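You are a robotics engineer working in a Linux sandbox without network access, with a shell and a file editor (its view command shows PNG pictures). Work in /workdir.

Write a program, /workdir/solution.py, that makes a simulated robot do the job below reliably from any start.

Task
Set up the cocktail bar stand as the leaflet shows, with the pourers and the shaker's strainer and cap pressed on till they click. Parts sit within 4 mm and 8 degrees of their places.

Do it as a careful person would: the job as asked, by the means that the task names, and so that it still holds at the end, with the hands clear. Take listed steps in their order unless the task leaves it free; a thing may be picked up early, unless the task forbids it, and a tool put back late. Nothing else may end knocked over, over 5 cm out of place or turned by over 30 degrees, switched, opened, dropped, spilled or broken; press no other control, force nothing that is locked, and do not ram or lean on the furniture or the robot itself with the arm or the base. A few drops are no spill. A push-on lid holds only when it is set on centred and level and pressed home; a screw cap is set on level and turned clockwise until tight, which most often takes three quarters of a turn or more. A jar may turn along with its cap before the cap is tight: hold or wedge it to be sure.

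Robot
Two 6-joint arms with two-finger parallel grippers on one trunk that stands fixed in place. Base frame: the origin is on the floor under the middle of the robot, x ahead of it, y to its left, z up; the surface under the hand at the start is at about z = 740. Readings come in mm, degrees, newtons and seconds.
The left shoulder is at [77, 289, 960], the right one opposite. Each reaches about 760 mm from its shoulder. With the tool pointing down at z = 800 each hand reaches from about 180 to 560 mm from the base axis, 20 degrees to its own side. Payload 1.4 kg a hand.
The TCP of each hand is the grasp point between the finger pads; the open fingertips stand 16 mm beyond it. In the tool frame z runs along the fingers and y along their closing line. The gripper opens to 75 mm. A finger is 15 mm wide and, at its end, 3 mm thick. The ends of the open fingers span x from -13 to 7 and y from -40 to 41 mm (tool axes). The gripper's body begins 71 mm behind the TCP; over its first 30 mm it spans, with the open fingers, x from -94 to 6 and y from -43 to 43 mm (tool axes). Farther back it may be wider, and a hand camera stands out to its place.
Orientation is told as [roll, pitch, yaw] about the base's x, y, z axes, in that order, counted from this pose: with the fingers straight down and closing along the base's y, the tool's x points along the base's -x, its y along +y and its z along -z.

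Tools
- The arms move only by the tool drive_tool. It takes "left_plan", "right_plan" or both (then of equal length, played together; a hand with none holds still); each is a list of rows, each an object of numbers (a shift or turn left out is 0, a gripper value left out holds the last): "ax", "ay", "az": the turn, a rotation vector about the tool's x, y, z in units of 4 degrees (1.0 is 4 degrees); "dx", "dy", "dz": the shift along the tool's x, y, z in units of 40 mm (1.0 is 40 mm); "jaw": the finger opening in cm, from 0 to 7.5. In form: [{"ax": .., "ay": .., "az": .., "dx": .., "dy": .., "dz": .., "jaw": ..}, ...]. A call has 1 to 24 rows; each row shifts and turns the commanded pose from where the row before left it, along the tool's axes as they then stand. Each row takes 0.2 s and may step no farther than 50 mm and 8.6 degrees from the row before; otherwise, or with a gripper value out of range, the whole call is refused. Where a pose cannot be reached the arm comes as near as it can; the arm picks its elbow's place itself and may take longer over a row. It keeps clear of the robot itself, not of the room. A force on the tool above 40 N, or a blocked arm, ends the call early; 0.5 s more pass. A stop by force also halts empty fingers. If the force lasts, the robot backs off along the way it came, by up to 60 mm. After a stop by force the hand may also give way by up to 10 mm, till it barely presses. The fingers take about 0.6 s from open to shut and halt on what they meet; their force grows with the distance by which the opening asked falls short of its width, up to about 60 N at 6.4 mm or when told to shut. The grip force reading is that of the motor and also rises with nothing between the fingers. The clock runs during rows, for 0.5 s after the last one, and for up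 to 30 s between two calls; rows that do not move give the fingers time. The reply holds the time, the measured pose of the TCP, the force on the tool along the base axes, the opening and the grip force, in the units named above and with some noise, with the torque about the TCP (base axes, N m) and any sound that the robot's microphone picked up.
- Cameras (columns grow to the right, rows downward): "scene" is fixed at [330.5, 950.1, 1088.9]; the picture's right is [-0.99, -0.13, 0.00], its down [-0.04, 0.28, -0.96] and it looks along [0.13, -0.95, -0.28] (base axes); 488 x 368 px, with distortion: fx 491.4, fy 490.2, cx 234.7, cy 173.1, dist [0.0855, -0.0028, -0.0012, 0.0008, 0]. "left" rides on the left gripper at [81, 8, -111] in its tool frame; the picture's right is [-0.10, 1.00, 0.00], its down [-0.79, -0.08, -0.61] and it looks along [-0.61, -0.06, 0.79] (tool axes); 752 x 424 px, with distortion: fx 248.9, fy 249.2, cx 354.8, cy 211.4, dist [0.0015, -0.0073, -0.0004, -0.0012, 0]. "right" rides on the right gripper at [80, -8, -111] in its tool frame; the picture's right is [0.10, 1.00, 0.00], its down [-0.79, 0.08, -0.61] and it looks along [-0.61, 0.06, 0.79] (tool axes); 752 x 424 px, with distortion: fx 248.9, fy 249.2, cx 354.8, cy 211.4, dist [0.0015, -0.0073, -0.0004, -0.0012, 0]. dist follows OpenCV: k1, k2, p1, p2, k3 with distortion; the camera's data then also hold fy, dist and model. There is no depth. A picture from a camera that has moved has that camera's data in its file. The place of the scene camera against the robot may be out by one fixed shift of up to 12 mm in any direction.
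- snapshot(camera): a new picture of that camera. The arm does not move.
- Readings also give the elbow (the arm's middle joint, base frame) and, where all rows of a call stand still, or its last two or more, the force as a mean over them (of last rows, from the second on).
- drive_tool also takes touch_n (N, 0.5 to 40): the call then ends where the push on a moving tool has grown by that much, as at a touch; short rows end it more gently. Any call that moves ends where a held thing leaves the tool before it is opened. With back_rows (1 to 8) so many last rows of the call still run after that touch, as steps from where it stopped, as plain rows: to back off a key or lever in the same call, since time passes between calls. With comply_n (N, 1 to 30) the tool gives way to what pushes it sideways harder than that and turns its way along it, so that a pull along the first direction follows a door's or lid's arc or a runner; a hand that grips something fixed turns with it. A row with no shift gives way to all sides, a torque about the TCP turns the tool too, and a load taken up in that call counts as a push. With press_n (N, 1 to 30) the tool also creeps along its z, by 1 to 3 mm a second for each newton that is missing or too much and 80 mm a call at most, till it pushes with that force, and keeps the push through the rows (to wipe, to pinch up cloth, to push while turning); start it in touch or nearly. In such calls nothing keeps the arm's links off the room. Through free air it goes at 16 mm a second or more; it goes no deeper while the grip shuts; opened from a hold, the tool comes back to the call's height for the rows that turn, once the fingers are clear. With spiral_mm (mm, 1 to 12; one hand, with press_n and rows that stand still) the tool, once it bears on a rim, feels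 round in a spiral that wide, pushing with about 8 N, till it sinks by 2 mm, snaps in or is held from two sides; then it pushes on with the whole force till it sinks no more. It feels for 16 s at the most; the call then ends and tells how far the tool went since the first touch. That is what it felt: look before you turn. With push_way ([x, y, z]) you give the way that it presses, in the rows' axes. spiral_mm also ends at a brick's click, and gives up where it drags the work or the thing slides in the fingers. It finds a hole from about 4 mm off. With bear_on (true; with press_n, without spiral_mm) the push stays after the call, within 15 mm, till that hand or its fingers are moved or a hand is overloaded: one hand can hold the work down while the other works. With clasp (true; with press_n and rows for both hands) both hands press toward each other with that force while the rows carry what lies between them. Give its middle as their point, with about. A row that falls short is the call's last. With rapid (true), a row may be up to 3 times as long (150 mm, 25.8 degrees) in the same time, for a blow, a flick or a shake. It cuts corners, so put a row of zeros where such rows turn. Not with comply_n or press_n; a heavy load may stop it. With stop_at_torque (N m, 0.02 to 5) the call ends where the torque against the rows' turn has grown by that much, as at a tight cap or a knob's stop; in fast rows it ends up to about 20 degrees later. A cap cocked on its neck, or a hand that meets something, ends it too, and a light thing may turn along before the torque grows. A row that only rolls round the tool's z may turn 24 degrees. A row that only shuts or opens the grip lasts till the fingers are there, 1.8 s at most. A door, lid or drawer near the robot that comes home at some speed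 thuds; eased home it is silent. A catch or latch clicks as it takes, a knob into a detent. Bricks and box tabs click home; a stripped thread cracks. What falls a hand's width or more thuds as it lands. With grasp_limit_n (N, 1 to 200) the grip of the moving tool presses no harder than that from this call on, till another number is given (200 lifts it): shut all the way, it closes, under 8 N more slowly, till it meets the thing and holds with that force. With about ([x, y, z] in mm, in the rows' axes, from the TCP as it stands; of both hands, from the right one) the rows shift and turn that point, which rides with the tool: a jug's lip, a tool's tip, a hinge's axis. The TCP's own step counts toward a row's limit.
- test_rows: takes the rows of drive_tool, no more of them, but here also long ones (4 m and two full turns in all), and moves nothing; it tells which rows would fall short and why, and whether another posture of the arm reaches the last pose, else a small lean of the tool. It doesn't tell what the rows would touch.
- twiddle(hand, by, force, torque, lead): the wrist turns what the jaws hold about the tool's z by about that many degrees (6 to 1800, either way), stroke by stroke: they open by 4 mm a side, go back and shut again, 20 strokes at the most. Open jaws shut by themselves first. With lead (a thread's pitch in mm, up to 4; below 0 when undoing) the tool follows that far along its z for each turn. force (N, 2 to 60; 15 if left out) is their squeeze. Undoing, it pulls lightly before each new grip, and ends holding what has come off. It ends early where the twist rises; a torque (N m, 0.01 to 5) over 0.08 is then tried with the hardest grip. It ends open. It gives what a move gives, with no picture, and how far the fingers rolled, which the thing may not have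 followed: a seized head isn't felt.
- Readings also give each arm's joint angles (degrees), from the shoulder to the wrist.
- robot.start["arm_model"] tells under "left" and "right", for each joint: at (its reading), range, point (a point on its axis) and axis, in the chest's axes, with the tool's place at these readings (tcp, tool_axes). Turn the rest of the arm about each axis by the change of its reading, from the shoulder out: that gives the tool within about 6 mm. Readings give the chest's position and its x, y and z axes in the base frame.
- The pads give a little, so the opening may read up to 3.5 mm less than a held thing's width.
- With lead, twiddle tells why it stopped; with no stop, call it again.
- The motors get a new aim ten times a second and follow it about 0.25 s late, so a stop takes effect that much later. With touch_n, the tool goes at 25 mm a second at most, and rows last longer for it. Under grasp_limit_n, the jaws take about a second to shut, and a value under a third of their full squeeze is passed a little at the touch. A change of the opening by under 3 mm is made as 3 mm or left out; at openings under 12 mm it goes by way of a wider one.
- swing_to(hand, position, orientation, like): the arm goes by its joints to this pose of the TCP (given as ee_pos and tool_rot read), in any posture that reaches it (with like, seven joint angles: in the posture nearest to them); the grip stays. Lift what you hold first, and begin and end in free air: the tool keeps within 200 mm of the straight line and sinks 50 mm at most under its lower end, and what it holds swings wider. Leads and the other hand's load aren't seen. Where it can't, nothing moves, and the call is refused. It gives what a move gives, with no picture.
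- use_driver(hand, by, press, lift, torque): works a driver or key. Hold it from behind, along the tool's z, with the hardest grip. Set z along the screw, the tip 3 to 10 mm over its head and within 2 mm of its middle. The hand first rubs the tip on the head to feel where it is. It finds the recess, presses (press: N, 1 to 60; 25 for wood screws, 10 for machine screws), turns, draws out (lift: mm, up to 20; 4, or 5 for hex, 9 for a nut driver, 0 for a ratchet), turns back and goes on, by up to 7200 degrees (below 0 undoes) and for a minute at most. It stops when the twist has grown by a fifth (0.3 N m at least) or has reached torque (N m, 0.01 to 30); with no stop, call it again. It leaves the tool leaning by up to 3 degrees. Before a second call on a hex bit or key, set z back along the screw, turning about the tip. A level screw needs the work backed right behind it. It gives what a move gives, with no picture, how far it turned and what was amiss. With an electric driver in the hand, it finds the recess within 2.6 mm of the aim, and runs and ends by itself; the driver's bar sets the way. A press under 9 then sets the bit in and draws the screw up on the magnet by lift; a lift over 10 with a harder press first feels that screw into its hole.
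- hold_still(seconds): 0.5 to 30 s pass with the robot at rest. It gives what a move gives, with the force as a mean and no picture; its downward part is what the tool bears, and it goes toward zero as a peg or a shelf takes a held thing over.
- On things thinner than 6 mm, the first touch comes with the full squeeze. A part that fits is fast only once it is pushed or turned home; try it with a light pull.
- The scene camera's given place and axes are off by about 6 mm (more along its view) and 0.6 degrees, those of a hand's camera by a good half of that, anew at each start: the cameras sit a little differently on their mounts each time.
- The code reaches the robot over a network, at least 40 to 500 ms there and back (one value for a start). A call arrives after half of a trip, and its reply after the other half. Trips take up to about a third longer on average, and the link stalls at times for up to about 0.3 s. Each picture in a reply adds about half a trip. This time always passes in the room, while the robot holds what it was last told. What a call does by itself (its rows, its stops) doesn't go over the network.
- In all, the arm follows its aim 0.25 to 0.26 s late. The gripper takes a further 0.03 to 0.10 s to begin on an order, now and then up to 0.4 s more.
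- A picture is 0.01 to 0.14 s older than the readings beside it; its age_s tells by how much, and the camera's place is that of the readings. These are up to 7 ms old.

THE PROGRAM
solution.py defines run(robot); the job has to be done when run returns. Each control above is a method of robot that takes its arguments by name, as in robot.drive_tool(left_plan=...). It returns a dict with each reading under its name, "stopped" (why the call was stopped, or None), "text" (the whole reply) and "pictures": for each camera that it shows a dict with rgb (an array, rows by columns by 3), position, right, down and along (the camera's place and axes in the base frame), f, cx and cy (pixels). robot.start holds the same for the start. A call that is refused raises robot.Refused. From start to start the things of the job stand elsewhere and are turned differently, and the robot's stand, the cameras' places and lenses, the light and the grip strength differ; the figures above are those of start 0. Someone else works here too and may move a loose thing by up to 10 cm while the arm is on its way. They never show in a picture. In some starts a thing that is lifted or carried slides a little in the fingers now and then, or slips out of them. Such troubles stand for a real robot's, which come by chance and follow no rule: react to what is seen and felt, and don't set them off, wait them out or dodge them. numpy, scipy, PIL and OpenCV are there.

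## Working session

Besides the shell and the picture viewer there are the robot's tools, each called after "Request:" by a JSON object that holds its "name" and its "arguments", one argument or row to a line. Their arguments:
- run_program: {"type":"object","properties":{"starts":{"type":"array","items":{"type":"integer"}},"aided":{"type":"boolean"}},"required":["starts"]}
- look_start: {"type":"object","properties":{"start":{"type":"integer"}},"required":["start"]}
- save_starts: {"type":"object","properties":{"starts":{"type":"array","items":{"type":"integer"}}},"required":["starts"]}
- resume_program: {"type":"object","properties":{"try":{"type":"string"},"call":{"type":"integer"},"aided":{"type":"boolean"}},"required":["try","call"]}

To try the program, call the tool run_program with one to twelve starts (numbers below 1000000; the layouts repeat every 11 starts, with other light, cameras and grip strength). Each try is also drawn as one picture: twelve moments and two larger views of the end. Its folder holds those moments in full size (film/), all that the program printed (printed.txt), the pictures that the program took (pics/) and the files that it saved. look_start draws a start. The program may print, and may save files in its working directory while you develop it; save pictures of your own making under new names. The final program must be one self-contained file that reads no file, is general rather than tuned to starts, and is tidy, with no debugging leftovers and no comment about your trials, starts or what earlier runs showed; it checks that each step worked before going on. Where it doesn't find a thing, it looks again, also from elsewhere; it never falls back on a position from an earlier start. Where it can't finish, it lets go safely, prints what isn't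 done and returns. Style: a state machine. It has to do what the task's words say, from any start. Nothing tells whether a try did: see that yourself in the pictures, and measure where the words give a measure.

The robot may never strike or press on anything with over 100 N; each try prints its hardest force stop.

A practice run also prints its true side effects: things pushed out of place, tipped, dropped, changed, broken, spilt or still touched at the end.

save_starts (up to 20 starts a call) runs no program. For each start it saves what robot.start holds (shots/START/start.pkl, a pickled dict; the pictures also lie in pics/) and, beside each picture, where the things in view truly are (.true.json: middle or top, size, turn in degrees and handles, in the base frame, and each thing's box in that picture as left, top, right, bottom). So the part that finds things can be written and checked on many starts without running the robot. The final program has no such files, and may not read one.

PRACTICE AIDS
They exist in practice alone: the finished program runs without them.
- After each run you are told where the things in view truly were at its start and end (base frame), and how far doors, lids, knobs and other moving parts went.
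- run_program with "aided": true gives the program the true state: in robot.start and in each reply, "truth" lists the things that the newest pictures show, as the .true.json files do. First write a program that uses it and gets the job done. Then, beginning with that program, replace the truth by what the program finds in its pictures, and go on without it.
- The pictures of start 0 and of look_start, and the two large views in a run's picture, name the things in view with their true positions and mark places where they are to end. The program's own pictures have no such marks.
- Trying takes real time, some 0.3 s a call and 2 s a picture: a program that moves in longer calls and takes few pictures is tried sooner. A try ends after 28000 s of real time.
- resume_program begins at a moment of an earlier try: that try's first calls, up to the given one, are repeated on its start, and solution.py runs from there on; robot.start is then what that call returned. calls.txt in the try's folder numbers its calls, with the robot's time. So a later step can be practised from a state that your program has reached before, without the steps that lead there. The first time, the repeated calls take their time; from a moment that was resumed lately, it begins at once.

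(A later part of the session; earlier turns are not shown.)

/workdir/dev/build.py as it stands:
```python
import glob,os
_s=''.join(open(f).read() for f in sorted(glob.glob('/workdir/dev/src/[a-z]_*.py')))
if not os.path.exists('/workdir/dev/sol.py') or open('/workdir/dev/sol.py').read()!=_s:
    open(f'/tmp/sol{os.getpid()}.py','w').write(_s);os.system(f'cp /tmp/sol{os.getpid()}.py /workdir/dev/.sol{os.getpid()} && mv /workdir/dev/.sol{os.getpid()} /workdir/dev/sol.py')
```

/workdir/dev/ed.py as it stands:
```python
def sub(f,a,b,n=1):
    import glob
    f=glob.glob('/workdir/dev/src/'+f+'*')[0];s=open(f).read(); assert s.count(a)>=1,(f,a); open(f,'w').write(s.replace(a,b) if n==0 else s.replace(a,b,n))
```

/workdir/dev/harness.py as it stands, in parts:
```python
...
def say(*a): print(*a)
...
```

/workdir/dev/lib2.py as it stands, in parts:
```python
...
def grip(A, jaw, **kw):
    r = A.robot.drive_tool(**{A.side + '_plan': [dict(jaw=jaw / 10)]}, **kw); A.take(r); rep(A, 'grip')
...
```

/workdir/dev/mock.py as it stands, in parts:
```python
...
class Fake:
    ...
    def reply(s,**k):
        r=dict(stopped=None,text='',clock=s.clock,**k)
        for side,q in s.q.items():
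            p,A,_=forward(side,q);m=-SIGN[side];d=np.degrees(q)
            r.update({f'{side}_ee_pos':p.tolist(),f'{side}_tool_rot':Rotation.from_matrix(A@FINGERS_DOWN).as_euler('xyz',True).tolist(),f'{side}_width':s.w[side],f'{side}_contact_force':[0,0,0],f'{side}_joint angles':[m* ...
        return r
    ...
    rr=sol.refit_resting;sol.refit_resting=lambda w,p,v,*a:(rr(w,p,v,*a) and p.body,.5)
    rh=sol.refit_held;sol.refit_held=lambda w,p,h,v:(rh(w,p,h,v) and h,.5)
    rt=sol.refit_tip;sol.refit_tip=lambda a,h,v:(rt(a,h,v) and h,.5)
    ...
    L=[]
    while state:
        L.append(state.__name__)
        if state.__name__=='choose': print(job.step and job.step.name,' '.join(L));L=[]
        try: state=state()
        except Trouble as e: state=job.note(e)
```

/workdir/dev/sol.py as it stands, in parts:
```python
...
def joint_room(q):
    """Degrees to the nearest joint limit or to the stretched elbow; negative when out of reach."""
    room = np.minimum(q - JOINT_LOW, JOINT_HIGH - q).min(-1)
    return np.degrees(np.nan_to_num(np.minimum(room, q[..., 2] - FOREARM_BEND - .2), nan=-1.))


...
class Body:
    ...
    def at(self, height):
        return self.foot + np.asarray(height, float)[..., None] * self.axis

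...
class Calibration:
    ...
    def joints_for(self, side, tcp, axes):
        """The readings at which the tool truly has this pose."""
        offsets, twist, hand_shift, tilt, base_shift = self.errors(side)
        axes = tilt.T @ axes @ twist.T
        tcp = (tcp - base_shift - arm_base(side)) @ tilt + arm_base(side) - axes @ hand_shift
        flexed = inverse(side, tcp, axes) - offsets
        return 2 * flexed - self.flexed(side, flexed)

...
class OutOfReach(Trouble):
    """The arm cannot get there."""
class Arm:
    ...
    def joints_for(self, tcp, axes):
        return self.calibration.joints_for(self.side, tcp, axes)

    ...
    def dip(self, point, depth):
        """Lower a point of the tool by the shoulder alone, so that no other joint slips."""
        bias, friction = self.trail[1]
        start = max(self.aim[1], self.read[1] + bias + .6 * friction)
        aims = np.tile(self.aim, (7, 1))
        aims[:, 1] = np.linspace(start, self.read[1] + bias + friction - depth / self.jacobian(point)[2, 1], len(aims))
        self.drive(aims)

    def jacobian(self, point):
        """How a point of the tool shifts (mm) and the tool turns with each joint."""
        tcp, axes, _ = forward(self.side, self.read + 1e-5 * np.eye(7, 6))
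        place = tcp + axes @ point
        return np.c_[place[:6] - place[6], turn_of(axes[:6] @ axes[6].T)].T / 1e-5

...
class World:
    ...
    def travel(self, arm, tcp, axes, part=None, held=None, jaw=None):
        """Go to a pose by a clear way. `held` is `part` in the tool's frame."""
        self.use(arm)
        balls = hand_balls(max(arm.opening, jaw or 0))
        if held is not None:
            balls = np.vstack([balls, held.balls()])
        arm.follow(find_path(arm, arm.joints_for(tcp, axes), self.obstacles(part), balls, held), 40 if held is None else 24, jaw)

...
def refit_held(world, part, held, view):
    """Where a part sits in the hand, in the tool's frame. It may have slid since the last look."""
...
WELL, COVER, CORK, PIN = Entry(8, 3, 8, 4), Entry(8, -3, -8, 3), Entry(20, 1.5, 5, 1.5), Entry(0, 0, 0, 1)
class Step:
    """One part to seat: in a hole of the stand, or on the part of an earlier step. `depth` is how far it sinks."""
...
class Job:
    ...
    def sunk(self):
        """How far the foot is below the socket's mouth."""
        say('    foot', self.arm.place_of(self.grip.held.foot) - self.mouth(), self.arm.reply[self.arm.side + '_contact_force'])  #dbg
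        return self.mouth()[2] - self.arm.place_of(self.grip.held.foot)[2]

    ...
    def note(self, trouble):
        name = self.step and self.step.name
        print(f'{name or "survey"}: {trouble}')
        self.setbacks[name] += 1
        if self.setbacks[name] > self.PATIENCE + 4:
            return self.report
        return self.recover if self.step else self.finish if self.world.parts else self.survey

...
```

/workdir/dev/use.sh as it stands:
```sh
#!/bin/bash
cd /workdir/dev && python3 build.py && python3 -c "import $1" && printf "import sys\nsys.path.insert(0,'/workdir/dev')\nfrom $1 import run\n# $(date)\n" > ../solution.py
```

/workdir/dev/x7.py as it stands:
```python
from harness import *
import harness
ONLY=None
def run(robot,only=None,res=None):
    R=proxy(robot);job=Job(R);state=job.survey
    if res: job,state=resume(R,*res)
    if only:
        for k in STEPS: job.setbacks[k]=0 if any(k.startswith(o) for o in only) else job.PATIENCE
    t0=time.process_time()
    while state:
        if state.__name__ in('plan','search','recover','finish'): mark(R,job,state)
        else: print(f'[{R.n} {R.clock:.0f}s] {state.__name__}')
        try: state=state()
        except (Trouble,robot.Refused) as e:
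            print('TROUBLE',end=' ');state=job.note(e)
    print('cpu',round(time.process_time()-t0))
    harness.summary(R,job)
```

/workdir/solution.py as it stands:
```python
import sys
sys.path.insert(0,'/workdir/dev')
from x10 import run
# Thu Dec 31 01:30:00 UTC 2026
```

```bash
cd /workdir/dev; cat > /tmp/p.py <<'EOF'
from ed import sub
sub('f','''        aims[:, 1] = np.linspace(start, self.read[1] + bias + friction - depth / self.jacobian(point)[2, 1], len(aims))
''','''        aims[:, 1] = np.linspace(start, max(start, self.read[1] + bias + friction) - depth / self.jacobian(point)[2, 1], len(aims))
''')
sub('f','''    def look(self):''','''    @property
    def upward_force(self):
        return self.reply[f'{self.side}_contact_force'][2]

    def look(self):''')
sub('l','''        arm.dip(foot, 7 - self.sunk())
        if self.sunk() > 4:
            return self.lower
''','''        free_force = arm.upward_force
        for most in (14, 6, 6):
            before = self.sunk()
            arm.dip(foot, min(8 - before, most))
            if self.sunk() > 6:
                return self.lower
            if self.sunk() - before < 1.5 and arm.upward_force > free_force + 2:
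                break
''')
sub('l','''.7 * max(self.sunk(), -8) *''','''.8 * np.clip(self.sunk(), -8, 4) *''')
sub('g','''    ends = np.array([arm.read, goal])
''','''    if not joint_room(goal) > -1:
        raise OutOfReach(f'a place is out of the {arm.side} arm\\'s reach')
    ends = np.array([arm.read, goal])
''')
sub('l','''        tip = self.spot.body.at(self.spot.depth) - 22 * world.stand.axes[:, 0] - 100 * ray
        world.travel(arm, tip - self.axes @ held.foot, self.axes, self.part, held)
''','''        backs = np.array([100, 85, 70, 55, 40])[:, None]
        tcps = self.spot.body.at(self.spot.depth) - 22 * world.stand.axes[:, 0] - backs * ray - self.axes @ held.foot
        room = joint_room(arm.joints_for(tcps, np.array([self.axes] * len(tcps))))
        world.travel(arm, tcps[room.clip(None, 3).argmax()], self.axes, self.part, held)
''')
sub('j','''def refit_held(world, part, held, view):
    """Where a part sits in the hand, in the tool's frame. It may have slid since the last look."""''','''def refit_held(world, part, held, view, in_air):
    """Where a part sits in the hand, in the tool's frame. One that is carried may have slid since the last look."""''')
sub('j','''    far, _, far_found''','''    if not in_air:
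        return near, found
    far, _, far_found''')
sub('j','1.15 * found','1.25 * found')
sub('l','''self.grip.held, view)
            say('  ', tag''','''self.grip.held, view, tag in ('held', 'over'))
            say('  ', tag''')
sub('k',"PIN, 22), Step('muddler', 'muddler', WELL, 20)","PIN, 27), Step('muddler', 'muddler', WELL, 22)")
sub('k',"'pick', PIN, 22)","'pick', PIN, 26)")
EOF
python3 /tmp/p.py
python3 - <<'EOF'
s=open('/workdir/dev/x7.py').read()
s=s.replace("def run(robot,only=None,res=None):","def run(robot,only=None,res=None,cap=1300):")
s=s.replace("    while state:\n","    while state and R.n<cap:\n")
s=s.replace("state=job.note(e)\n","state=job.note(e)\n        except Exception as e:\n            print('CRASH',traceback.format_exc()[-900:]);state=job.note(e)\n")
s=s.replace("    print('cpu',round(time.process_time()-t0))","    import resource;print('cpu',round(time.process_time()-t0),'mem',resource.getrusage(0).ru_maxrss//1000)")
open('/workdir/dev/x7.py','w').write(s)
s=open('/workdir/dev/mock.py').read()
s=s.replace("lambda w,p,h,v:(rh(w,p,h,v) and h,.5)","lambda w,p,h,v,*a:(rh(w,p,h,v,*a) and h,.5)")
open('/workdir/dev/mock.py','w').write(s)
EOF
python3 build.py; time python3 mock.py 034_start3 65 3 0.0 | cut -c1-200 | tail -22; ./use.sh x7; cat ../solution.py
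```

```text
pick 4 plan approach recover choose
pick 4 search choose
pick 4: no arm can take the part
pick 4 plan recover choose
pick 4 search choose
pick 4: no clear way for the right arm
pick 4 plan approach recover choose
pick 4 search choose
pick 4: no clear way for the right arm
pick 4 plan approach recover choose
survey: a move is out of the right arm's reach
survey: a move is out of the right arm's reach
survey: a move is out of the right arm's reach
survey: a move is out of the right arm's reach
survey: a move is out of the right arm's reach
survey: a move is out of the right arm's reach
survey: a move is out of the right arm's reach
survey: a move is out of the right arm's reach
survey: a move is out of the right arm's reach
survey: a move is out of the right arm's reach
survey: a move is out of the right arm's reach
Not done: strainer, cap, jigger, jar, muddler, pick 1, pick 2, pick 3, pick 4
import sys
sys.path.insert(0,'/workdir/dev')
from x7 import run
# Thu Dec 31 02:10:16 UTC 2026Traceback (most recent call last):
  File "/tmp/p.py", line 1, in <module>
    from ed import sub
ModuleNotFoundError: No module named 'ed'

real	3m55.858s
user	4m10.869s
sys	0m0.837s
```

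```bash
cd /workdir/dev; PYTHONPATH=. python3 /tmp/p.py && python3 build.py; time timeout 100 python3 -u mock.py 034_start3 65 3 0.0 | cut -c1-200 | head -24
```

```text
stirrer plan approach grasp lift carry sight_tip peck lower release inspect choose
orange plan approach grasp lift carry insert lower release inspect check_label approach grasp twist release inspect check_label approach grasp twist release inspect check_label choose
green plan approach grasp lift carry insert lower release inspect check_label choose
red plan approach grasp lift carry insert lower release inspect check_label approach grasp twist release inspect check_label choose
orange pourer plan approach grasp lift carry insert lower release inspect choose
orange pourer plan_press approach grasp press release inspect check_label choose
green pourer plan approach grasp lift carry insert lower release inspect choose
green pourer plan_press approach grasp press release inspect check_label choose
red pourer plan approach grasp lift carry set_down release inspect choose
red pourer plan approach grasp lift carry insert lower release inspect choose
red pourer plan_press approach grasp press release inspect check_label choose
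tin plan approach grasp lift carry insert lower release inspect choose
strainer plan approach grasp lift carry insert lower press release inspect choose
cap plan approach grasp lift carry insert lower press release inspect choose
jigger plan approach grasp lift carry insert lower release inspect choose
jar plan approach grasp lift carry insert lower release inspect choose
muddler plan approach grasp lift carry insert lower release inspect choose
pick 1 plan approach grasp lift carry sight_tip peck lower release inspect choose
pick 2 plan approach grasp lift carry sight_tip peck lower release inspect choose
pick 3 plan approach grasp lift carry sight_tip peck lower release inspect choose
pick 4 plan approach grasp lift carry sight_tip peck lower release inspect choose
The stand is set up.
real	0m44.580s
user	1m5.111s
sys	0m1.057s
```

```bash
cd /workdir/dev; cat > /tmp/p.py <<'EOF'
from ed import sub
sub('f',"if not joint_room(path).min() > -1:","if not joint_room(path).min() > min(-1, joint_room(self.read) - 1):")
EOF
PYTHONPATH=. python3 /tmp/p.py; ./use.sh x7
```

```text
(no output)
```

Request:
{"name": "run_program", "arguments": {
  "starts": [0,1,3,4],
  "aided": true
}}

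```text
start 0: the program ran to its end; ended at 1383 s after 879 calls; force stops 0; side effects: none; picture: runs/036_start0/film.png
truly, at the start (base frame, mm): orange bitters bottle middle [461.0, 346.0, 787.0], turned -37.0 degrees; green bitters bottle middle [265.0, 479.0, 787.0], turned -162.0 degrees; red bitters bottle middle [371.0, 356.0, 787.0], turned 24.0 degrees; olive pick middle [472.0, -324.0, 789.0], turned -73.0 degrees; olive pick middle [485.0, -366.0, 789.0], turned -73.0 degrees; olive pick middle [481.0, -163.0, 789.0], turned -73.0 degrees; olive pick middle [491.0, -207.0, 789.0], turned -73.0 degrees; steel stirrer middle [512.0, -265.0, 819.0], turned -73.0 degrees; wooden muddler middle [530.0, -330.0, 815.0], turned -73.0 degrees; olive jar middle [594.0, 233.0, 774.0], turned 100.0 degrees; steel jigger middle [465.0, 442.0, 765.0], turned 160.0 degrees; shaker tin middle [331.0, -191.0, 790.0], turned -64.0 degrees; brass pourer middle [598.0, -91.0, 750.0], turned 14.0 degrees; brass pourer middle [606.0, -220.0, 750.0], turned 13.0 degrees; brass pourer middle [326.0, -425.0, 750.0], turned 27.0 degrees; shaker strainer middle [209.0, -222.0, 762.0], turned -150.0 degrees
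truly, at the end (base frame, mm): orange bitters bottle middle [486.0, 173.0, 803.0], turned -88.0 degrees; green bitters bottle middle [486.0, 108.0, 803.0], turned -90.0 degrees; red bitters bottle middle [486.0, 44.0, 803.0], turned -88.0 degrees; olive pick middle [409.0, 120.0, 791.0], turned -72.0 degrees; olive pick middle [409.0, 83.0, 791.0], turned -52.0 degrees; olive pick middle [410.0, 153.0, 791.0], turned -33.0 degrees; olive pick middle [412.0, 187.0, 791.0], turned -63.0 degrees; steel stirrer middle [413.0, -27.0, 819.0], turned -64.0 degrees; wooden muddler middle [488.0, -10.0, 819.0], turned -34.0 degrees; olive jar middle [411.0, 27.0, 792.0], turned 111.0 degrees; steel jigger middle [407.0, -76.0, 785.0], turned 140.0 degrees; shaker tin middle [484.0, -70.0, 808.0], turned -84.0 degrees; brass pourer middle [486.0, 108.0, 861.0], turned 167.0 degrees; brass pourer middle [486.0, 44.0, 861.0], turned -153.0 degrees; brass pourer middle [486.0, 173.0, 861.0], turned 110.0 degrees; shaker strainer middle [484.0, -70.0, 871.0], turned 131.0 degrees
s] report
The stand is set up.
cpu 90 mem 242
setbacks {'orange pourer': 1} calls 879 clock 1383.3
.............................................................................................................................................................................................................................................................................................................................................................................................................................................................................................................................................................................................................................................................................................................................................................................................................................................................................................................................................................................................................................................................................................................................................................................................................................................................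...................................................................................................................................................................................................................................................................................................................................................................................................................................................................................................................................................................................................................................................................................................................................................................................................................................................................................................................................................................................................................................................................................................................................................................................................................................

start 1: the program ran to its end; ended at 1524 s after 1029 calls; force stops 0; side effects: none; picture: runs/036_start1/film.png
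truly, at the start (base frame, mm): orange bitters bottle middle [596.0, 350.0, 787.0], turned -60.0 degrees; green bitters bottle middle [374.0, 217.0, 787.0], turned 161.0 degrees; red bitters bottle middle [352.0, 320.0, 787.0], turned 128.0 degrees; olive pick middle [455.0, -387.0, 789.0], turned -94.0 degrees; olive pick middle [451.0, -431.0, 789.0], turned -94.0 degrees; olive pick middle [521.0, -240.0, 789.0], turned -95.0 degrees; olive pick middle [515.0, -285.0, 789.0], turned -94.0 degrees; steel stirrer middle [514.0, -347.0, 819.0], turned -94.0 degrees; wooden muddler middle [506.0, -414.0, 815.0], turned -94.0 degrees; olive jar middle [516.0, 254.0, 774.0], turned 45.0 degrees; steel jigger middle [330.0, 135.0, 765.0], turned 160.0 degrees; shaker tin middle [267.0, -246.0, 790.0], turned -172.0 degrees; brass pourer middle [578.0, -320.0, 750.0], turned 100.0 degrees; brass pourer middle [335.0, -60.0, 750.0], turned -72.0 degrees; brass pourer middle [400.0, -304.0, 750.0], turned -77.0 degrees; shaker strainer middle [233.0, -419.0, 762.0], turned 171.0 degrees
truly, at the end (base frame, mm): orange bitters bottle middle [486.0, 122.0, 803.0], turned -87.0 degrees; green bitters bottle middle [487.0, 58.0, 803.0], turned -94.0 degrees; red bitters bottle middle [487.0, -6.0, 803.0], turned -87.0 degrees; olive pick middle [409.0, 69.0, 791.0], turned -73.0 degrees; olive pick middle [409.0, 33.0, 791.0], turned -66.0 degrees; olive pick middle [409.0, 101.0, 791.0], turned -94.0 degrees; olive pick middle [409.0, 135.0, 791.0], turned -75.0 degrees; steel stirrer middle [413.0, -78.0, 819.0], turned -72.0 degrees; wooden muddler middle [488.0, -60.0, 819.0], turned -84.0 degrees; olive jar middle [411.0, -24.0, 792.0], turned 45.0 degrees; steel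 jigger middle [407.0, -126.0, 785.0], turned 122.0 degrees; shaker tin middle [484.0, -121.0, 808.0], turned -155.0 degrees; brass pourer middle [487.0, 58.0, 861.0], turned 161.0 degrees; brass pourer middle [486.0, 122.0, 861.0], turned -144.0 degrees; brass pourer middle [487.0, -6.0, 861.0], turned 139.0 degrees; shaker strainer middle [484.0, -121.0, 871.0], turned -158.0 degrees
] report
The stand is set up.
cpu 70 mem 215
setbacks {'red': 3, 'tin': 1} calls 1029 clock 1524.2
........................................................................................................................................................................................................................................................................................................................................................................................................................................................................................................................................................................................................................................................................................................................................................................................................................................................................................................................................................................................................................................................................................................................................................................................................................................................................................................................................................................................................................................................................................................................................................................................................................................................................................................................................................................................................................................................................................................................................................................................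........................................................................................................................................................................................................................................................................................................................................................................................................................................................................................................

start 3: the program ran to its end; ended at 766 s after 394 calls; force stops 0; side effects: bar pourer1 on the floor; picture: runs/036_start3/film.png
truly, at the start (base frame, mm): orange bitters bottle middle [393.0, 351.0, 787.0], turned 3.0 degrees; green bitters bottle middle [200.0, 181.0, 787.0], turned -129.0 degrees; red bitters bottle middle [560.0, 339.0, 787.0], turned -73.0 degrees; olive pick middle [445.0, -367.0, 789.0], turned -100.0 degrees; olive pick middle [437.0, -410.0, 789.0], turned -100.0 degrees; olive pick middle [524.0, -226.0, 789.0], turned -100.0 degrees; olive pick middle [514.0, -271.0, 789.0], turned -100.0 degrees; steel stirrer middle [507.0, -332.0, 819.0], turned -100.0 degrees; wooden muddler middle [493.0, -398.0, 815.0], turned -100.0 degrees; olive jar middle [287.0, -44.0, 774.0], turned -32.0 degrees; steel jigger middle [392.0, 291.0, 765.0], turned -176.0 degrees; shaker tin middle [244.0, -221.0, 790.0], turned -120.0 degrees; brass pourer middle [619.0, -443.0, 750.0], turned -124.0 degrees; brass pourer middle [557.0, -98.0, 750.0], turned -24.0 degrees; brass pourer middle [327.0, -151.0, 750.0], turned 180.0 degrees; shaker strainer middle [649.0, -310.0, 762.0], turned 164.0 degrees
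truly, at the end (base frame, mm): orange bitters bottle middle [485.0, 122.0, 803.0], turned -89.0 degrees; green bitters bottle middle [486.0, 59.0, 803.0], turned -91.0 degrees; red bitters bottle middle [485.0, -6.0, 803.0], turned -90.0 degrees; olive pick middle [445.0, -367.0, 789.0], turned -100.0 degrees; olive pick middle [437.0, -410.0, 789.0], turned -100.0 degrees; olive pick middle [524.0, -226.0, 789.0], turned -100.0 degrees; olive pick middle [514.0, -271.0, 789.0], turned -100.0 degrees; steel stirrer middle [507.0, -332.0, 819.0], turned -100.0 degrees; wooden muddler middle [493.0, -398.0, 815.0], turned -100.0 degrees; olive jar middle [287.0, -44.0, 774.0], turned -32.0 degrees; steel jigger middle [392.0, 291.0, 765.0], turned -176.0 degrees; shaker tin middle [244.0, -221.0, 790.0], turned -120.0 degrees; brass pourer middle [486.0, 59.0, 861.0], turned -145.0 degrees; brass pourer middle [194.0, -1439.0, 10.0], turned 171.0 degrees; brass pourer middle [485.0, 122.0, 861.0], turned 80.0 degrees; shaker strainer middle [649.0, -310.0, 762.0], turned 164.0 degrees
ick 2, pick 3, pick 4
cpu 44 mem 243
setbacks {'green': 2, 'red pourer': 11} calls 394 clock 765.7
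................................................................................................................................................................................................................................................................................................................................................................................................................................................................................................................................................................................................................................................................................................................................................................................................................................................................................................................................................................................................................................................................................................................................................................................................................................................................................................................................................................................................................................................................................................................................................................................................................................................................................................................................................................................................................................................................................................................................................................................................................................................................................................................................................................................................................................................................................................................................................................................................................................................................................................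

start 4: the program ran to its end; ended at 2223 s after 1301 calls; force stops 0; side effects: bar pick1 is still touched; bar pick1 does not stay where it was left; picture: runs/036_start4/film.png
truly, at the start (base frame, mm): orange bitters bottle middle [427.0, 520.0, 787.0], turned -104.0 degrees; green bitters bottle middle [507.0, 527.0, 787.0], turned 113.0 degrees; red bitters bottle middle [405.0, 371.0, 787.0], turned 85.0 degrees; olive pick middle [462.0, -247.0, 789.0], turned -93.0 degrees; olive pick middle [460.0, -291.0, 789.0], turned -93.0 degrees; olive pick middle [523.0, -98.0, 789.0], turned -93.0 degrees; olive pick middle [519.0, -143.0, 789.0], turned -93.0 degrees; steel stirrer middle [519.0, -205.0, 819.0], turned -93.0 degrees; wooden muddler middle [514.0, -272.0, 815.0], turned -93.0 degrees; olive jar middle [325.0, 481.0, 774.0], turned -80.0 degrees; steel jigger middle [536.0, 354.0, 765.0], turned 171.0 degrees; shaker tin middle [204.0, -236.0, 790.0], turned 161.0 degrees; brass pourer middle [606.0, 120.0, 750.0], turned 52.0 degrees; brass pourer middle [308.0, 95.0, 750.0], turned -106.0 degrees; brass pourer middle [385.0, -39.0, 750.0], turned 66.0 degrees; shaker strainer middle [600.0, -115.0, 762.0], turned -104.0 degrees
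truly, at the end (base frame, mm): orange bitters bottle middle [487.0, 272.0, 803.0], turned -86.0 degrees; green bitters bottle middle [486.0, 207.0, 803.0], turned -92.0 degrees; red bitters bottle middle [486.0, 144.0, 803.0], turned -93.0 degrees; olive pick middle [353.0, 217.0, 763.0], turned 178.0 degrees; olive pick middle [409.0, 184.0, 830.0], turned -73.0 degrees; olive pick middle [411.0, 288.0, 791.0], turned -34.0 degrees; olive pick middle [412.0, 252.0, 791.0], turned -44.0 degrees; steel stirrer middle [409.0, 72.0, 820.0], turned -82.0 degrees; wooden muddler middle [488.0, 90.0, 819.0], turned -93.0 degrees; olive jar middle [412.0, 125.0, 792.0], turned -119.0 degrees; steel jigger middle [407.0, 24.0, 785.0], turned 153.0 degrees; shaker tin middle [484.0, 29.0, 808.0], turned 81.0 degrees; brass pourer middle [486.0, 144.0, 861.0], turned 24.0 degrees; brass pourer middle [640.0, 141.0, 750.0], turned 177.0 degrees; brass pourer middle [486.0, 207.0, 861.0], turned 85.0 degrees; shaker strainer middle [484.0, 29.0, 871.0], turned -78.0 degrees
reen pourer': 1, 'red pourer': 6, 'strainer': 3, 'pick 3': 5, 'pick 4': 4} calls 1301 clock 2223.4
.................................................................................................................................................................................................................................................................................................................................................................................................................................................................................................................................................................................................................................................................................................................................................................................................................................................................................................................................................................................................................................................................................................................................................................................................................................................................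...............................................................................................................................................................................................................................................................................................................................................................................................................................................................................................................................................................................................................................................................................................................................................................................................................................................................................................................................................................................................................................................................................................................................................................................................................................
```

```bash
cd /workdir; for s in 0 1 3 4; do echo "== $s"; grep -n -E "TROUBLE|CRASH|! call" runs/036_start$s/printed.txt | cut -c1-170 | head -40; done
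```

```text
== 0
176:TROUBLE orange pourer: the part is not where it was put
== 1
166:TROUBLE red: the part does not go in
220:TROUBLE red: the part does not go in
260:TROUBLE red: stopped in row 1 (left hand): the arm was blocked; the commanded pose is now the measured one
564:TROUBLE tin: the part does not go in
== 3
68:TROUBLE green: there is no spot for the part in this grip
72:TROUBLE green: there is no spot for the part in this grip
299:TROUBLE red pourer: stopped in row 8 (right hand): the held thing left the tool; the commanded pose is now the measured one
301:TROUBLE red pourer: the right arm fell short
303:TROUBLE red pourer: the right arm fell short
305:TROUBLE red pourer: the right arm fell short
307:TROUBLE red pourer: the right arm fell short
309:TROUBLE red pourer: the right arm fell short
311:TROUBLE red pourer: the right arm fell short
313:TROUBLE red pourer: the right arm fell short
315:TROUBLE red pourer: the right arm fell short
317:TROUBLE red pourer: the right arm fell short
319:TROUBLE red pourer: the right arm fell short
== 4
168:TROUBLE orange pourer: stopped in row 3 (left hand): the arm was blocked (hand on something outside); the commanded pose is now the measured one
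195:TROUBLE orange pourer: stopped in row 3 (left hand): the arm was blocked (hand on something outside); the commanded pose is now the measured one
199:TROUBLE orange pourer: there is no spot for the part in this grip
226:TROUBLE orange pourer: stopped in row 3 (left hand): the arm was blocked (hand on something outside); the commanded pose is now the measured one
230:TROUBLE orange pourer: there is no spot for the part in this grip
258:TROUBLE orange pourer: the part did not click
262:TROUBLE orange pourer: there is no spot for the part in this grip
266:TROUBLE orange pourer: there is no spot for the part in this grip
270:TROUBLE orange pourer: there is no spot for the part in this grip
280:TROUBLE green pourer: the part is not where it was
383:TROUBLE red pourer: the part is not where it was
396:TROUBLE red pourer: the fingers did not close on the part
421:TROUBLE red pourer: the part is not where it was put
499:TROUBLE red pourer: the part does not go in
503:TROUBLE red pourer: there is no spot for the part in this grip
543:TROUBLE red pourer: the part is not where it was put
580:TROUBLE strainer: the part is not where it was
590:TROUBLE strainer: the part is not where it was
603:TROUBLE strainer: the fingers did not close on the part
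915:TROUBLE pick 3: a place is out of the right arm's reach
919:TROUBLE pick 3: there is no spot for the part in this grip
933:TROUBLE pick 3: the part is not where it was
975:TROUBLE pick 3: a place is out of the right arm's reach
984:TROUBLE pick 3: the part is not where it was put
1052:TROUBLE pick 4: the right arm fell short
1057:TROUBLE pick 4: the right arm fell short
1078:TROUBLE pick 4: the right arm fell short
1083:TROUBLE pick 4: the right arm fell short
```

View /workdir/runs/036_start0/film.png

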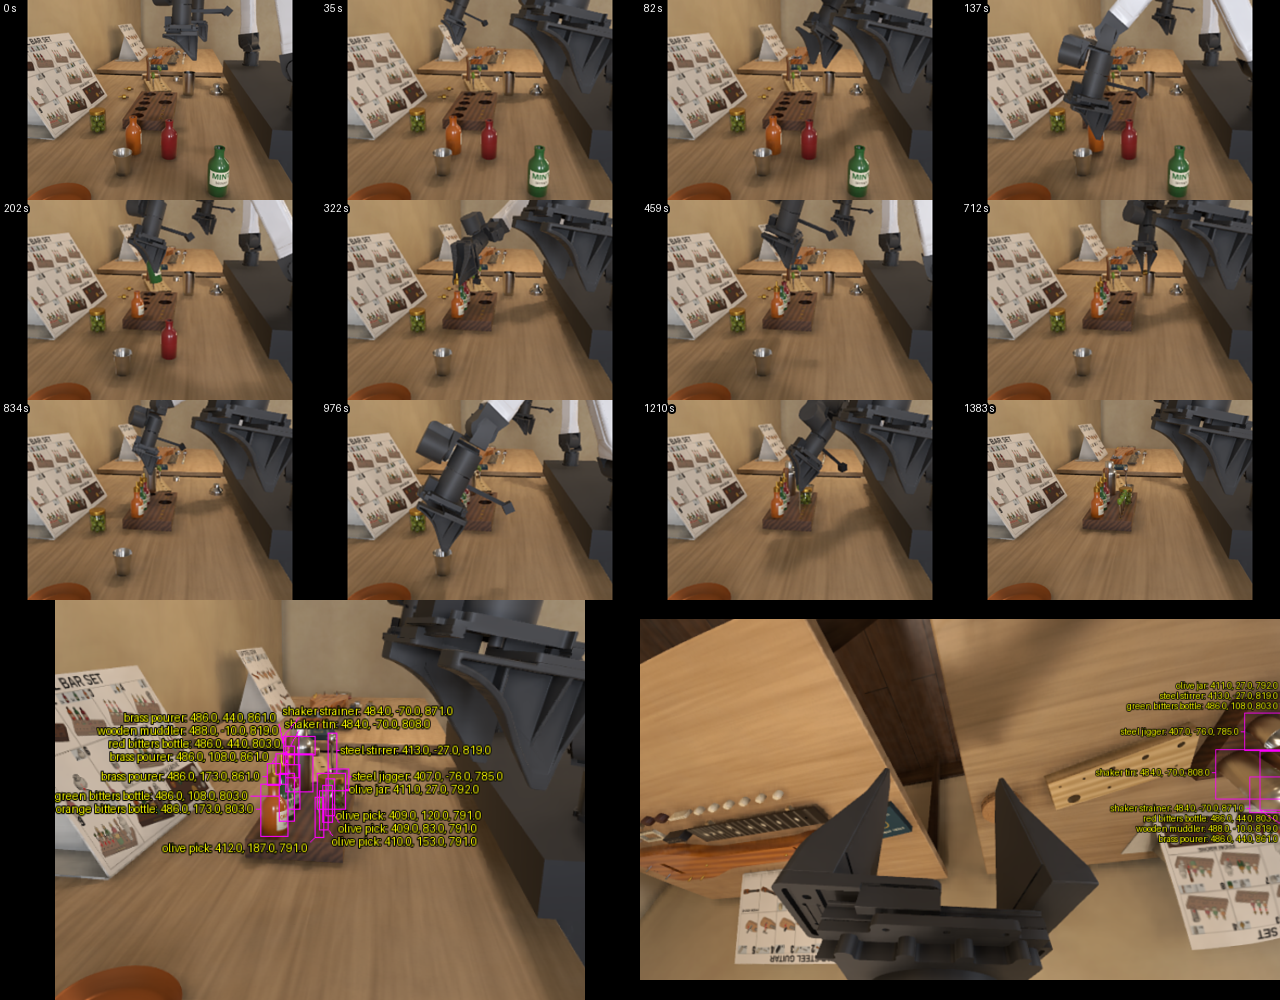

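```bash
cd /workdir; cat > dev/lg.sh <<'EOF'
#!/bin/bash
sed -n "$2p" /workdir/runs/$1/printed.txt | sed -E 's/ +/ /g; s/\[ /[/g; s/ \]/]/g; s/-0\.([] ])/0\1/g; s/([0-9])\.([] ])/\1\2/g' | grep -v -E "^ stand |^ label view" | awk '/^\[[0-9]+ [0-9]+s\]/{printf "\n%s %s:", substr($1,2), $3; next}{printf "%s |", $0}' | cut -c1-${3:-260}
EOF
chmod +x dev/lg.sh; dev/lg.sh 036_start0 1,300
```

```text
0 survey: found muddler [526 -331 815] [0 0 1] 2.52 T[4, 1, 0] z[744.0, 886.0] tilt0 yaw-73.0 | found green [266 482 787.5] [0 0 1] 2.49 T[-1, -3, 0] z[740.0, 835.0] tilt0 yaw-162.0 | found red [371 357 787.5] [0 0 1] 2.4 T[0, -1, 0] z[740.0, 835.0] tilt0 yaw2
65 choose:
65 plan:orange cost 2.1 left axis [-0.3 0 -0.9] at [462 348 787.5] |
69 approach: refit [-1.7 -0.8 -0.3] [0.1 -0.1 0] 0.42 T[1, -1, 0] z[740.0, 835.0] tilt0 yaw-37.0 |
71 grasp: at grip [0.2 0.3 1] [0 -0.5 -0.3] | closed 37.4 40.0 |
75 lift: in hand 0.54 0.61 [-0.2 0 -0.6] | held [0.2 -0.2 -0.5] [0.1 -0.9 -0.1] 0.54 T[1, 0, 2] z[749.0, 845.0] tilt2 yaw-37.0 |
77 carry: put cost 1.3 [485 172.6 756] [0 0 1] |
78 insert: in hand 0.5 0.53 [-0.2 -0.1 -0.3] | over [-0.3 -0.3 0.2] [0.2 -0.8 -0.3] 0.5 T[2, -1, 0] z[783.0, 880.0] tilt1 yaw-90.0 | start [-0.5 0.4 -0.5] [-0.4 0.3 -0.4] | try [0 -0.1 -0.5] [0 -0.8 0] 0.46 T[2, 0, 1] z[756.0, 852.0] tilt2 yaw-90.0 | foot [-0.
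88 lower: down [-0.1 -0.1 -0.2] [0.1 -0.4 -0.1] 0.45 T[3, 0, -1] z[756.0, 853.0] tilt2 yaw-90.0 | foot [-0.1 -0.4 -13.2] [-4.4, 1.9, 6.2] |
90 release:
93 inspect: left [-2.2 0.5 -0.5] [-0.2 0 0] 0.4 T[3, -1, 0] z[756.0, 851.0] tilt0 yaw-90.0 |
94 check_label: label error 1.0 T[1, -1, 0] z[756.0, 851.0] tilt0 yaw-90.0 stand -0.4 |
99 choose:
99 plan:green cost 4.5 left axis [-0.5 0 -0.9] at [266 482 787.5] |
103 approach: refit [1.1 -0.6 -0.5] [-0.1 -0.1 0] 0.35 T[-2, -2, 0] z[740.0, 835.0] tilt0 yaw-162.0 |
105 grasp: at grip [0.2 0.6 -0.1] [0.2 -0.3 -0.1] | closed 38.9 40.0 |
111 lift: in hand 0.27 0.34 [-0.9 0.7 0.2] | held [-1.2 0.7 -0.3] [-0.2 -3.2 0.2] 0.34 T[1, -3, 0] z[756.0, 851.0] tilt1 yaw-162.0 |
113 carry: put cost 2.9 [484.6 108.4 756] [0 0 1] |
115 insert: in hand 0.44 0.42 [0 0 0] | over [0.8 -0.7 -0.5] [0.3 0.4 -0.7] 0.44 T[3, 1, 0] z[781.0, 879.0] tilt4 yaw-90.0 | start [0.1 -0.5 1.5] [0.1 0.2 -0.5] | try [-0.3 0.2 0.1] [-0.1 -0.3 0.2] 0.41 T[3, 2, 0] z[756.0, 853.0] tilt3 yaw-90.0 | foot [0.4 0.1
123 lower: down [0.4 0 -0.2] [0 0.1 0] 0.41 T[4, 2, -1] z[756.0, 853.0] tilt3 yaw-90.0 | foot [-0.1 -0.4 -13.4] [-0.4, 0.1, 7.5] |
125 release:
128 inspect: left [-3 -1.2 -0.4] [0.1 0 0] 0.34 T[3, 1, 0] z[756.0, 851.0] tilt0 yaw-90.0 |
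129 check_label: label error -1.0 T[0, 0, 0] z[756.0, 851.0] tilt0 yaw-90.0 stand -0.4 |
135 choose:
135 plan:red cost 3.4 left axis [-0.3 0 -0.9] at [371 357 787.5] |
139 approach: refit [-1.1 -0.6 -0.6] [0.1 0 0] 0.36 T[1, 0, 0] z[740.0, 835.0] tilt0 yaw24.0 |
141 grasp: at grip [0.5 0.6 -0.7] [0.1 -0.4 -0.4] | closed 38.0 40.0 |
147 lift: in hand 0.4 0.33 [-3.8 0.4 6.7] | held [-0.7 0 -0.3] [0 -0.9 0] 0.4 T[1, 0, 1] z[755.0, 851.0] tilt1 yaw24.0 |
149 carry: put cost 2.6 [484.1 44.2 756] [0 0 1] |
151 insert: in hand 0.43 0.39 [-2.2 -1 3.6] | over [0.2 0.1 -0.2] [0 -0.3 -0.1] 0.43 T[2, 0, -1] z[781.0, 877.0] tilt1 yaw-89.0 | start [1 -1.1 0.6] [-0.5 -0.1 0.9] | try [0.2 0.1 -0.3] [-0.1 -0.6 0.1] 0.39 T[3, -1, 0] z[756.0, 852.0] tilt1 yaw-89.0 | foot [-0
162 lower: down [0 0.2 -0.4] [-0.1 -0.7 0.1] 0.42 T[3, -2, -1] z[756.0, 852.0] tilt2 yaw-89.0 | foot [0 1 -12.2] [-3.3, 2.6, 4.3] |
164 release:
167 inspect: left [-0.4 2.3 0] [-0.1 0 0] 0.37 T[2, -3, 0] z[756.0, 851.0] tilt0 yaw-89.0 |
168 check_label: label error 0.0 T[2, 0, 0] z[756.0, 851.0] tilt0 yaw-89.0 stand -0.4 |
172 choose:
172 plan:orange pourer cost 5.5 right axis [-0.9 0 -0.3] at [320.9 -422.7 750] |
172 approach: refit [-0.1 0.2 0.1] [-0.2 0.4 -2.3] 0.22 T[5, -2, 0] z[740.0, 760.0] tilt90 yaw27.0 |
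175 grasp: at grip [-2.3 1 -1.9] [0.2 0.7 0.2] | closed 18.7 20.0 |
182 lift: in hand 0.16 0.22 [3.1 0 -4.7] | held [5 0.2 -3.5] [-0.1 -0.3 0.5] 0.22 T[7, 0, -5] z[754.0, 778.0] tilt90 yaw117.0 |
184 carry: put cost 3.4 [485 172.6 839] [0 0 1] |
186 insert: in hand 0.26 0.3 [0.3 -1.2 -0.4] | over [0 -0.2 -0.1] [0 -1 0.1] 0.26 T[4, 7, 2] z[865.0, 910.0] tilt1 yaw-123.0 | rim [-0.3 0.3 0] 0.23 | start [-0.6 -0.5 -0.7] [0.1 0.5 -0.1] | try [0.2 -0.3 -0.4] [0 -0.2 -0.2] 0.32 T[3, 7, 1] z[852.0, 897.0] til
193 withdraw: foot [3 5.9 -1.2] [0.9, 1.2, -0.1] |
195 insert: in hand 0.33 0.35 [0.1 -0.1 -0.1] | over [0 -0.3 0.1] [0 -0.3 -0.3] 0.33 T[3, 9, 3] z[850.0, 896.0] tilt1 yaw-123.0 | rim [0.2 0.3 0] 0.31 | start [-0.4 0.1 -0.2] [-0.1 0.6 0] | try [0.1 -0.2 -0.3] [0 0.2 -0.3] 0.3 T[4, 7, 1] z[851.0, 897.0] tilt1 
202 withdraw: foot [5.7 5 -1.9] [-1.6, -1.0, -0.1] |
204 insert: in hand 0.37 0.37 [0.2 0.1 -0.4] | over [0.2 0.1 -0.2] [0 0.2 0.2] 0.37 T[5, 8, 3] z[849.0, 895.0] tilt2 yaw-123.0 | rim [0.3 0.5 0] 0.3 | start [0.1 0.7 -0.8] [0.1 0 0.2] | try [-0.1 0 -0.2] [0 0.1 -0.2] 0.36 T[4, 8, 1] z[838.0, 885.0] tilt5 yaw-1
210 lower: down [-0.3 -0.1 -0.2] [0 0.5 -0.2] 0.42 T[4, 8, 2] z[838.0, 885.0] tilt4 yaw-123.0 | rim [-0.9 -0.3 0] 0.3 | foot [1.3 4.6 -13.9] [2.8, 2.4, 1.4] |
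212 release:
215 inspect: left [-1.2 -0.3 -0.6] [0.3 -0.5 0] 0.08 T[114, -263, -111] z[740.0, 760.0] tilt90 yaw14.0 |TROUBLE orange pourer: the part is not where it was put |
216 recover:
216 choose:
216 search: found pourer [542 308.1 750] [0 -1 0] 2.19 T[0, 2, 0] z[737.0, 763.0] tilt90 yaw180.0 |
229 choose:
229 plan:orange pourer cost 7.9 left axis [1 0 -0.3] at [542 308.1 750] |
229 approach: refit [-0.3 -0.5 -0.2] [-0.9 0 -0.4] 0.43 T[0, 2, 0] z[737.0, 763.0] tilt90 yaw180.0 |
231 grasp: at grip [-0.4 -0.3 0.4] [0.1 -0.1 0.1] | closed 18.7 20.0 |
235 lift: in hand 0.51 0.53 [0 0 0.2] | held [-0.5 0 0.8] [0 2 0.5] 0.51 T[2, 2, 2] z[749.0, 775.0] tilt90 yaw180.0 |
237 carry: put cost 6.0 [485 172.6 839] [0 0 1] |
239 insert: in hand 0.4 0.35 [-1.5 -0.7 4.1] | over [0 0 0.1] [0 0.2 0.1] 0.4 T[2, -1, -2] z[859.0, 906.0] tilt4 yaw112.0 | rim [1.1 0.9 0] 0.38 | start [0.2 0.9 -0.5] [-0.1 0.2 0.2] | try [0.2 0 -0.1] [0 0.1 0] 0.4 T[2, -2, -2] z[850.0, 897.0] tilt3 yaw112.0 
244 withdraw: foot [4.4 -0.1 1.3] [-1.7, -1.3, 0.5] |
246 insert: in hand 0.45 0.45 [0.1 -0.1 0] | over [0.1 0 -0.1] [0 0.1 0.1] 0.45 T[2, -3, -2] z[856.0, 902.0] tilt3 yaw112.0 | rim [-0.4 1.1 0] 0.57 | start [-0.5 0.3 -0.6] [0.2 -0.1 -0.3] | try [0.3 0 0.5] [0 1.7 -0.2] 0.38 T[2, -1, -2] z[840.0, 886.0] tilt3 y
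253 lower: down [0.2 -0.1 0] [0 0.6 0.2] 0.39 T[2, -2, -2] z[840.0, 886.0] tilt3 yaw111.0 | rim [0 0 0] 0.0 | foot [1.7 0.7 -8.5] [1.8, 1.6, 2.8] |
255 release:
258 inspect: left [-1 0 -0.1] [-1.6 0.2 0] 0.57 T[2, -1, 1] z[839.0, 884.0] tilt0 yaw110.0 |
259 choose:
259 plan_press: regrip cost 3.6 left axis [-0.5 0 -0.9] |
259 approach: refit [0.1 -0.7 0.4] [0.5 0.9 0] 0.45 T[1, 0, 0] z[839.0, 884.0] tilt0 yaw110.0 |
262 grasp: at grip [1 0.1 -0.6] [0.1 0.3 0.2] | closed 18.5 20.0 |
267 press: press 8 [0.3 0.2 0.8] [-1.9, 0.8, 5.9] 0 | press 12 [-0.7 -0.9 0.3] [-2.7, 1.0, 9.4] 0 | press 16 [-1.7 -0.4 -0.4] [-0.4, 0.7, 13.4] 0 | press 20 [-2.4 0.8 -2] [0.8, 0.5, 17.5] 1 |
271 release:
274 inspect: left [-3.5 1.4 -0.6] [0.2 1.5 0] 0.45 T[4, 0, 0] z[838.0, 883.0] tilt0 yaw110.0 |
275 check_label: label error -1.0 T[1, 0, 0] z[756.0, 851.0] tilt0 yaw-88.0 stand -0.4 |
280 choose:
280 plan:green pourer cost 18.5 right axis [-0.9 0 0.5] at [597.3 -91.8 750] |
280 approach: refit [-3.4 1.2 -0.8] [0.1 -0.3 -1.6] 0.27 T[4, 0, 1] z[740.0, 760.0] tilt90 yaw14.0 |
283 grasp: at grip [-0.1 0.5 0.9] [0 0.1 0.4] | closed 18.7 20.0 |
289 lift: in hand 0.29 0.36 [-3 0.3 1.5] | held [-0.4 0 0.1] [0 -0.3 -0.1] 0.29 T[4, 0, 2] z[744.0, 765.0] tilt92 yaw42.0 |
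291 carry: put cost 13.3 [240 -52.5 750] [0 1 0] |
293 set_down: in hand 0.23 0.26 [-1.8 0.2 0.3] | over [-0.1 -0.1 0.5] [0 -0.6 0.2] 0.23 T[3, -2, 1] z[751.0, 773.0] tilt91 yaw149.0 | set down [-1 -1.4 -0.6] [0 1 0] |
296 release:
299 inspect: left [-4.7 -0.8 -0.6] [0.1 0 2.7] 0.31 T[4, -1, 1] z[736.0, 764.0] tilt90 yaw-180.0 |
300 choose:
300 plan:green pourer cost 4.6 right axis [-0.9 0 -0.5] at [233.3 -32.2 749.4] |
300 approach: refit [0.9 2 -0.1] [0.4 0 -2.2] 0.27 T[3, -3, 1] z[736.0, 764.0] tilt90 yaw-180.0 |
302 grasp: at grip [-0.6 -2 -1.2] [-0.9 0.3 -0.1] | closed 18.5 20.0 |
309 lift: in hand 0.22 0.26 [1.8 -0.4 -3.4] | held [1.8 0 1] [0 -0.8 -0.2] 0.22 T[2, -2, 1] z[750.0, 778.0] tilt90 yaw-180.0 |
311 carry: put cost 2.3 [484.6 108.4 839] [0 0 1] |
313 insert: in hand 0.24 0.24 [1.1 -0.3 -2.1] | over [0 -0.3 0.2] [0 -0.8 -0.2] 0.24 T[3, 1, 1] z[864.0, 910.0] tilt2 yaw174.0 | rim [-0.4 -0.3 -0.1] 0.44 | start [-0.1 0 -2.6] [-0.7 -0.4 -0.8] | try [0.1 -0.2 -0.2] [0 0 -0.1] 0.24 T[4, 0, 0] z[852.0, 898.0] t
324 withdraw: foot [1.9 3.3 1.1] [0.5, -0.3, 0.3] |
326 insert: in hand 0.23 0.26 [1.5 -0.3 -2.4] | over [0 0 -0.1] [0 0.2 0] 0.23 T[4, 1, 1] z[852.0, 897.0] tilt2 yaw174.0 | rim [-0.3 -0.3 0] 0.3 | start [0.3 -0.2 0.6] [-0.8 -0.9 -0.8] | try [0.4 0 -0.4] [0 -0.5 0.1] 0.24 T[5, 1, 0] z[853.0, 899.0] tilt2 yaw17
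336 withdraw: foot [3.9 5.6 1.6] [1.4, 0.5, 0.7] |
```

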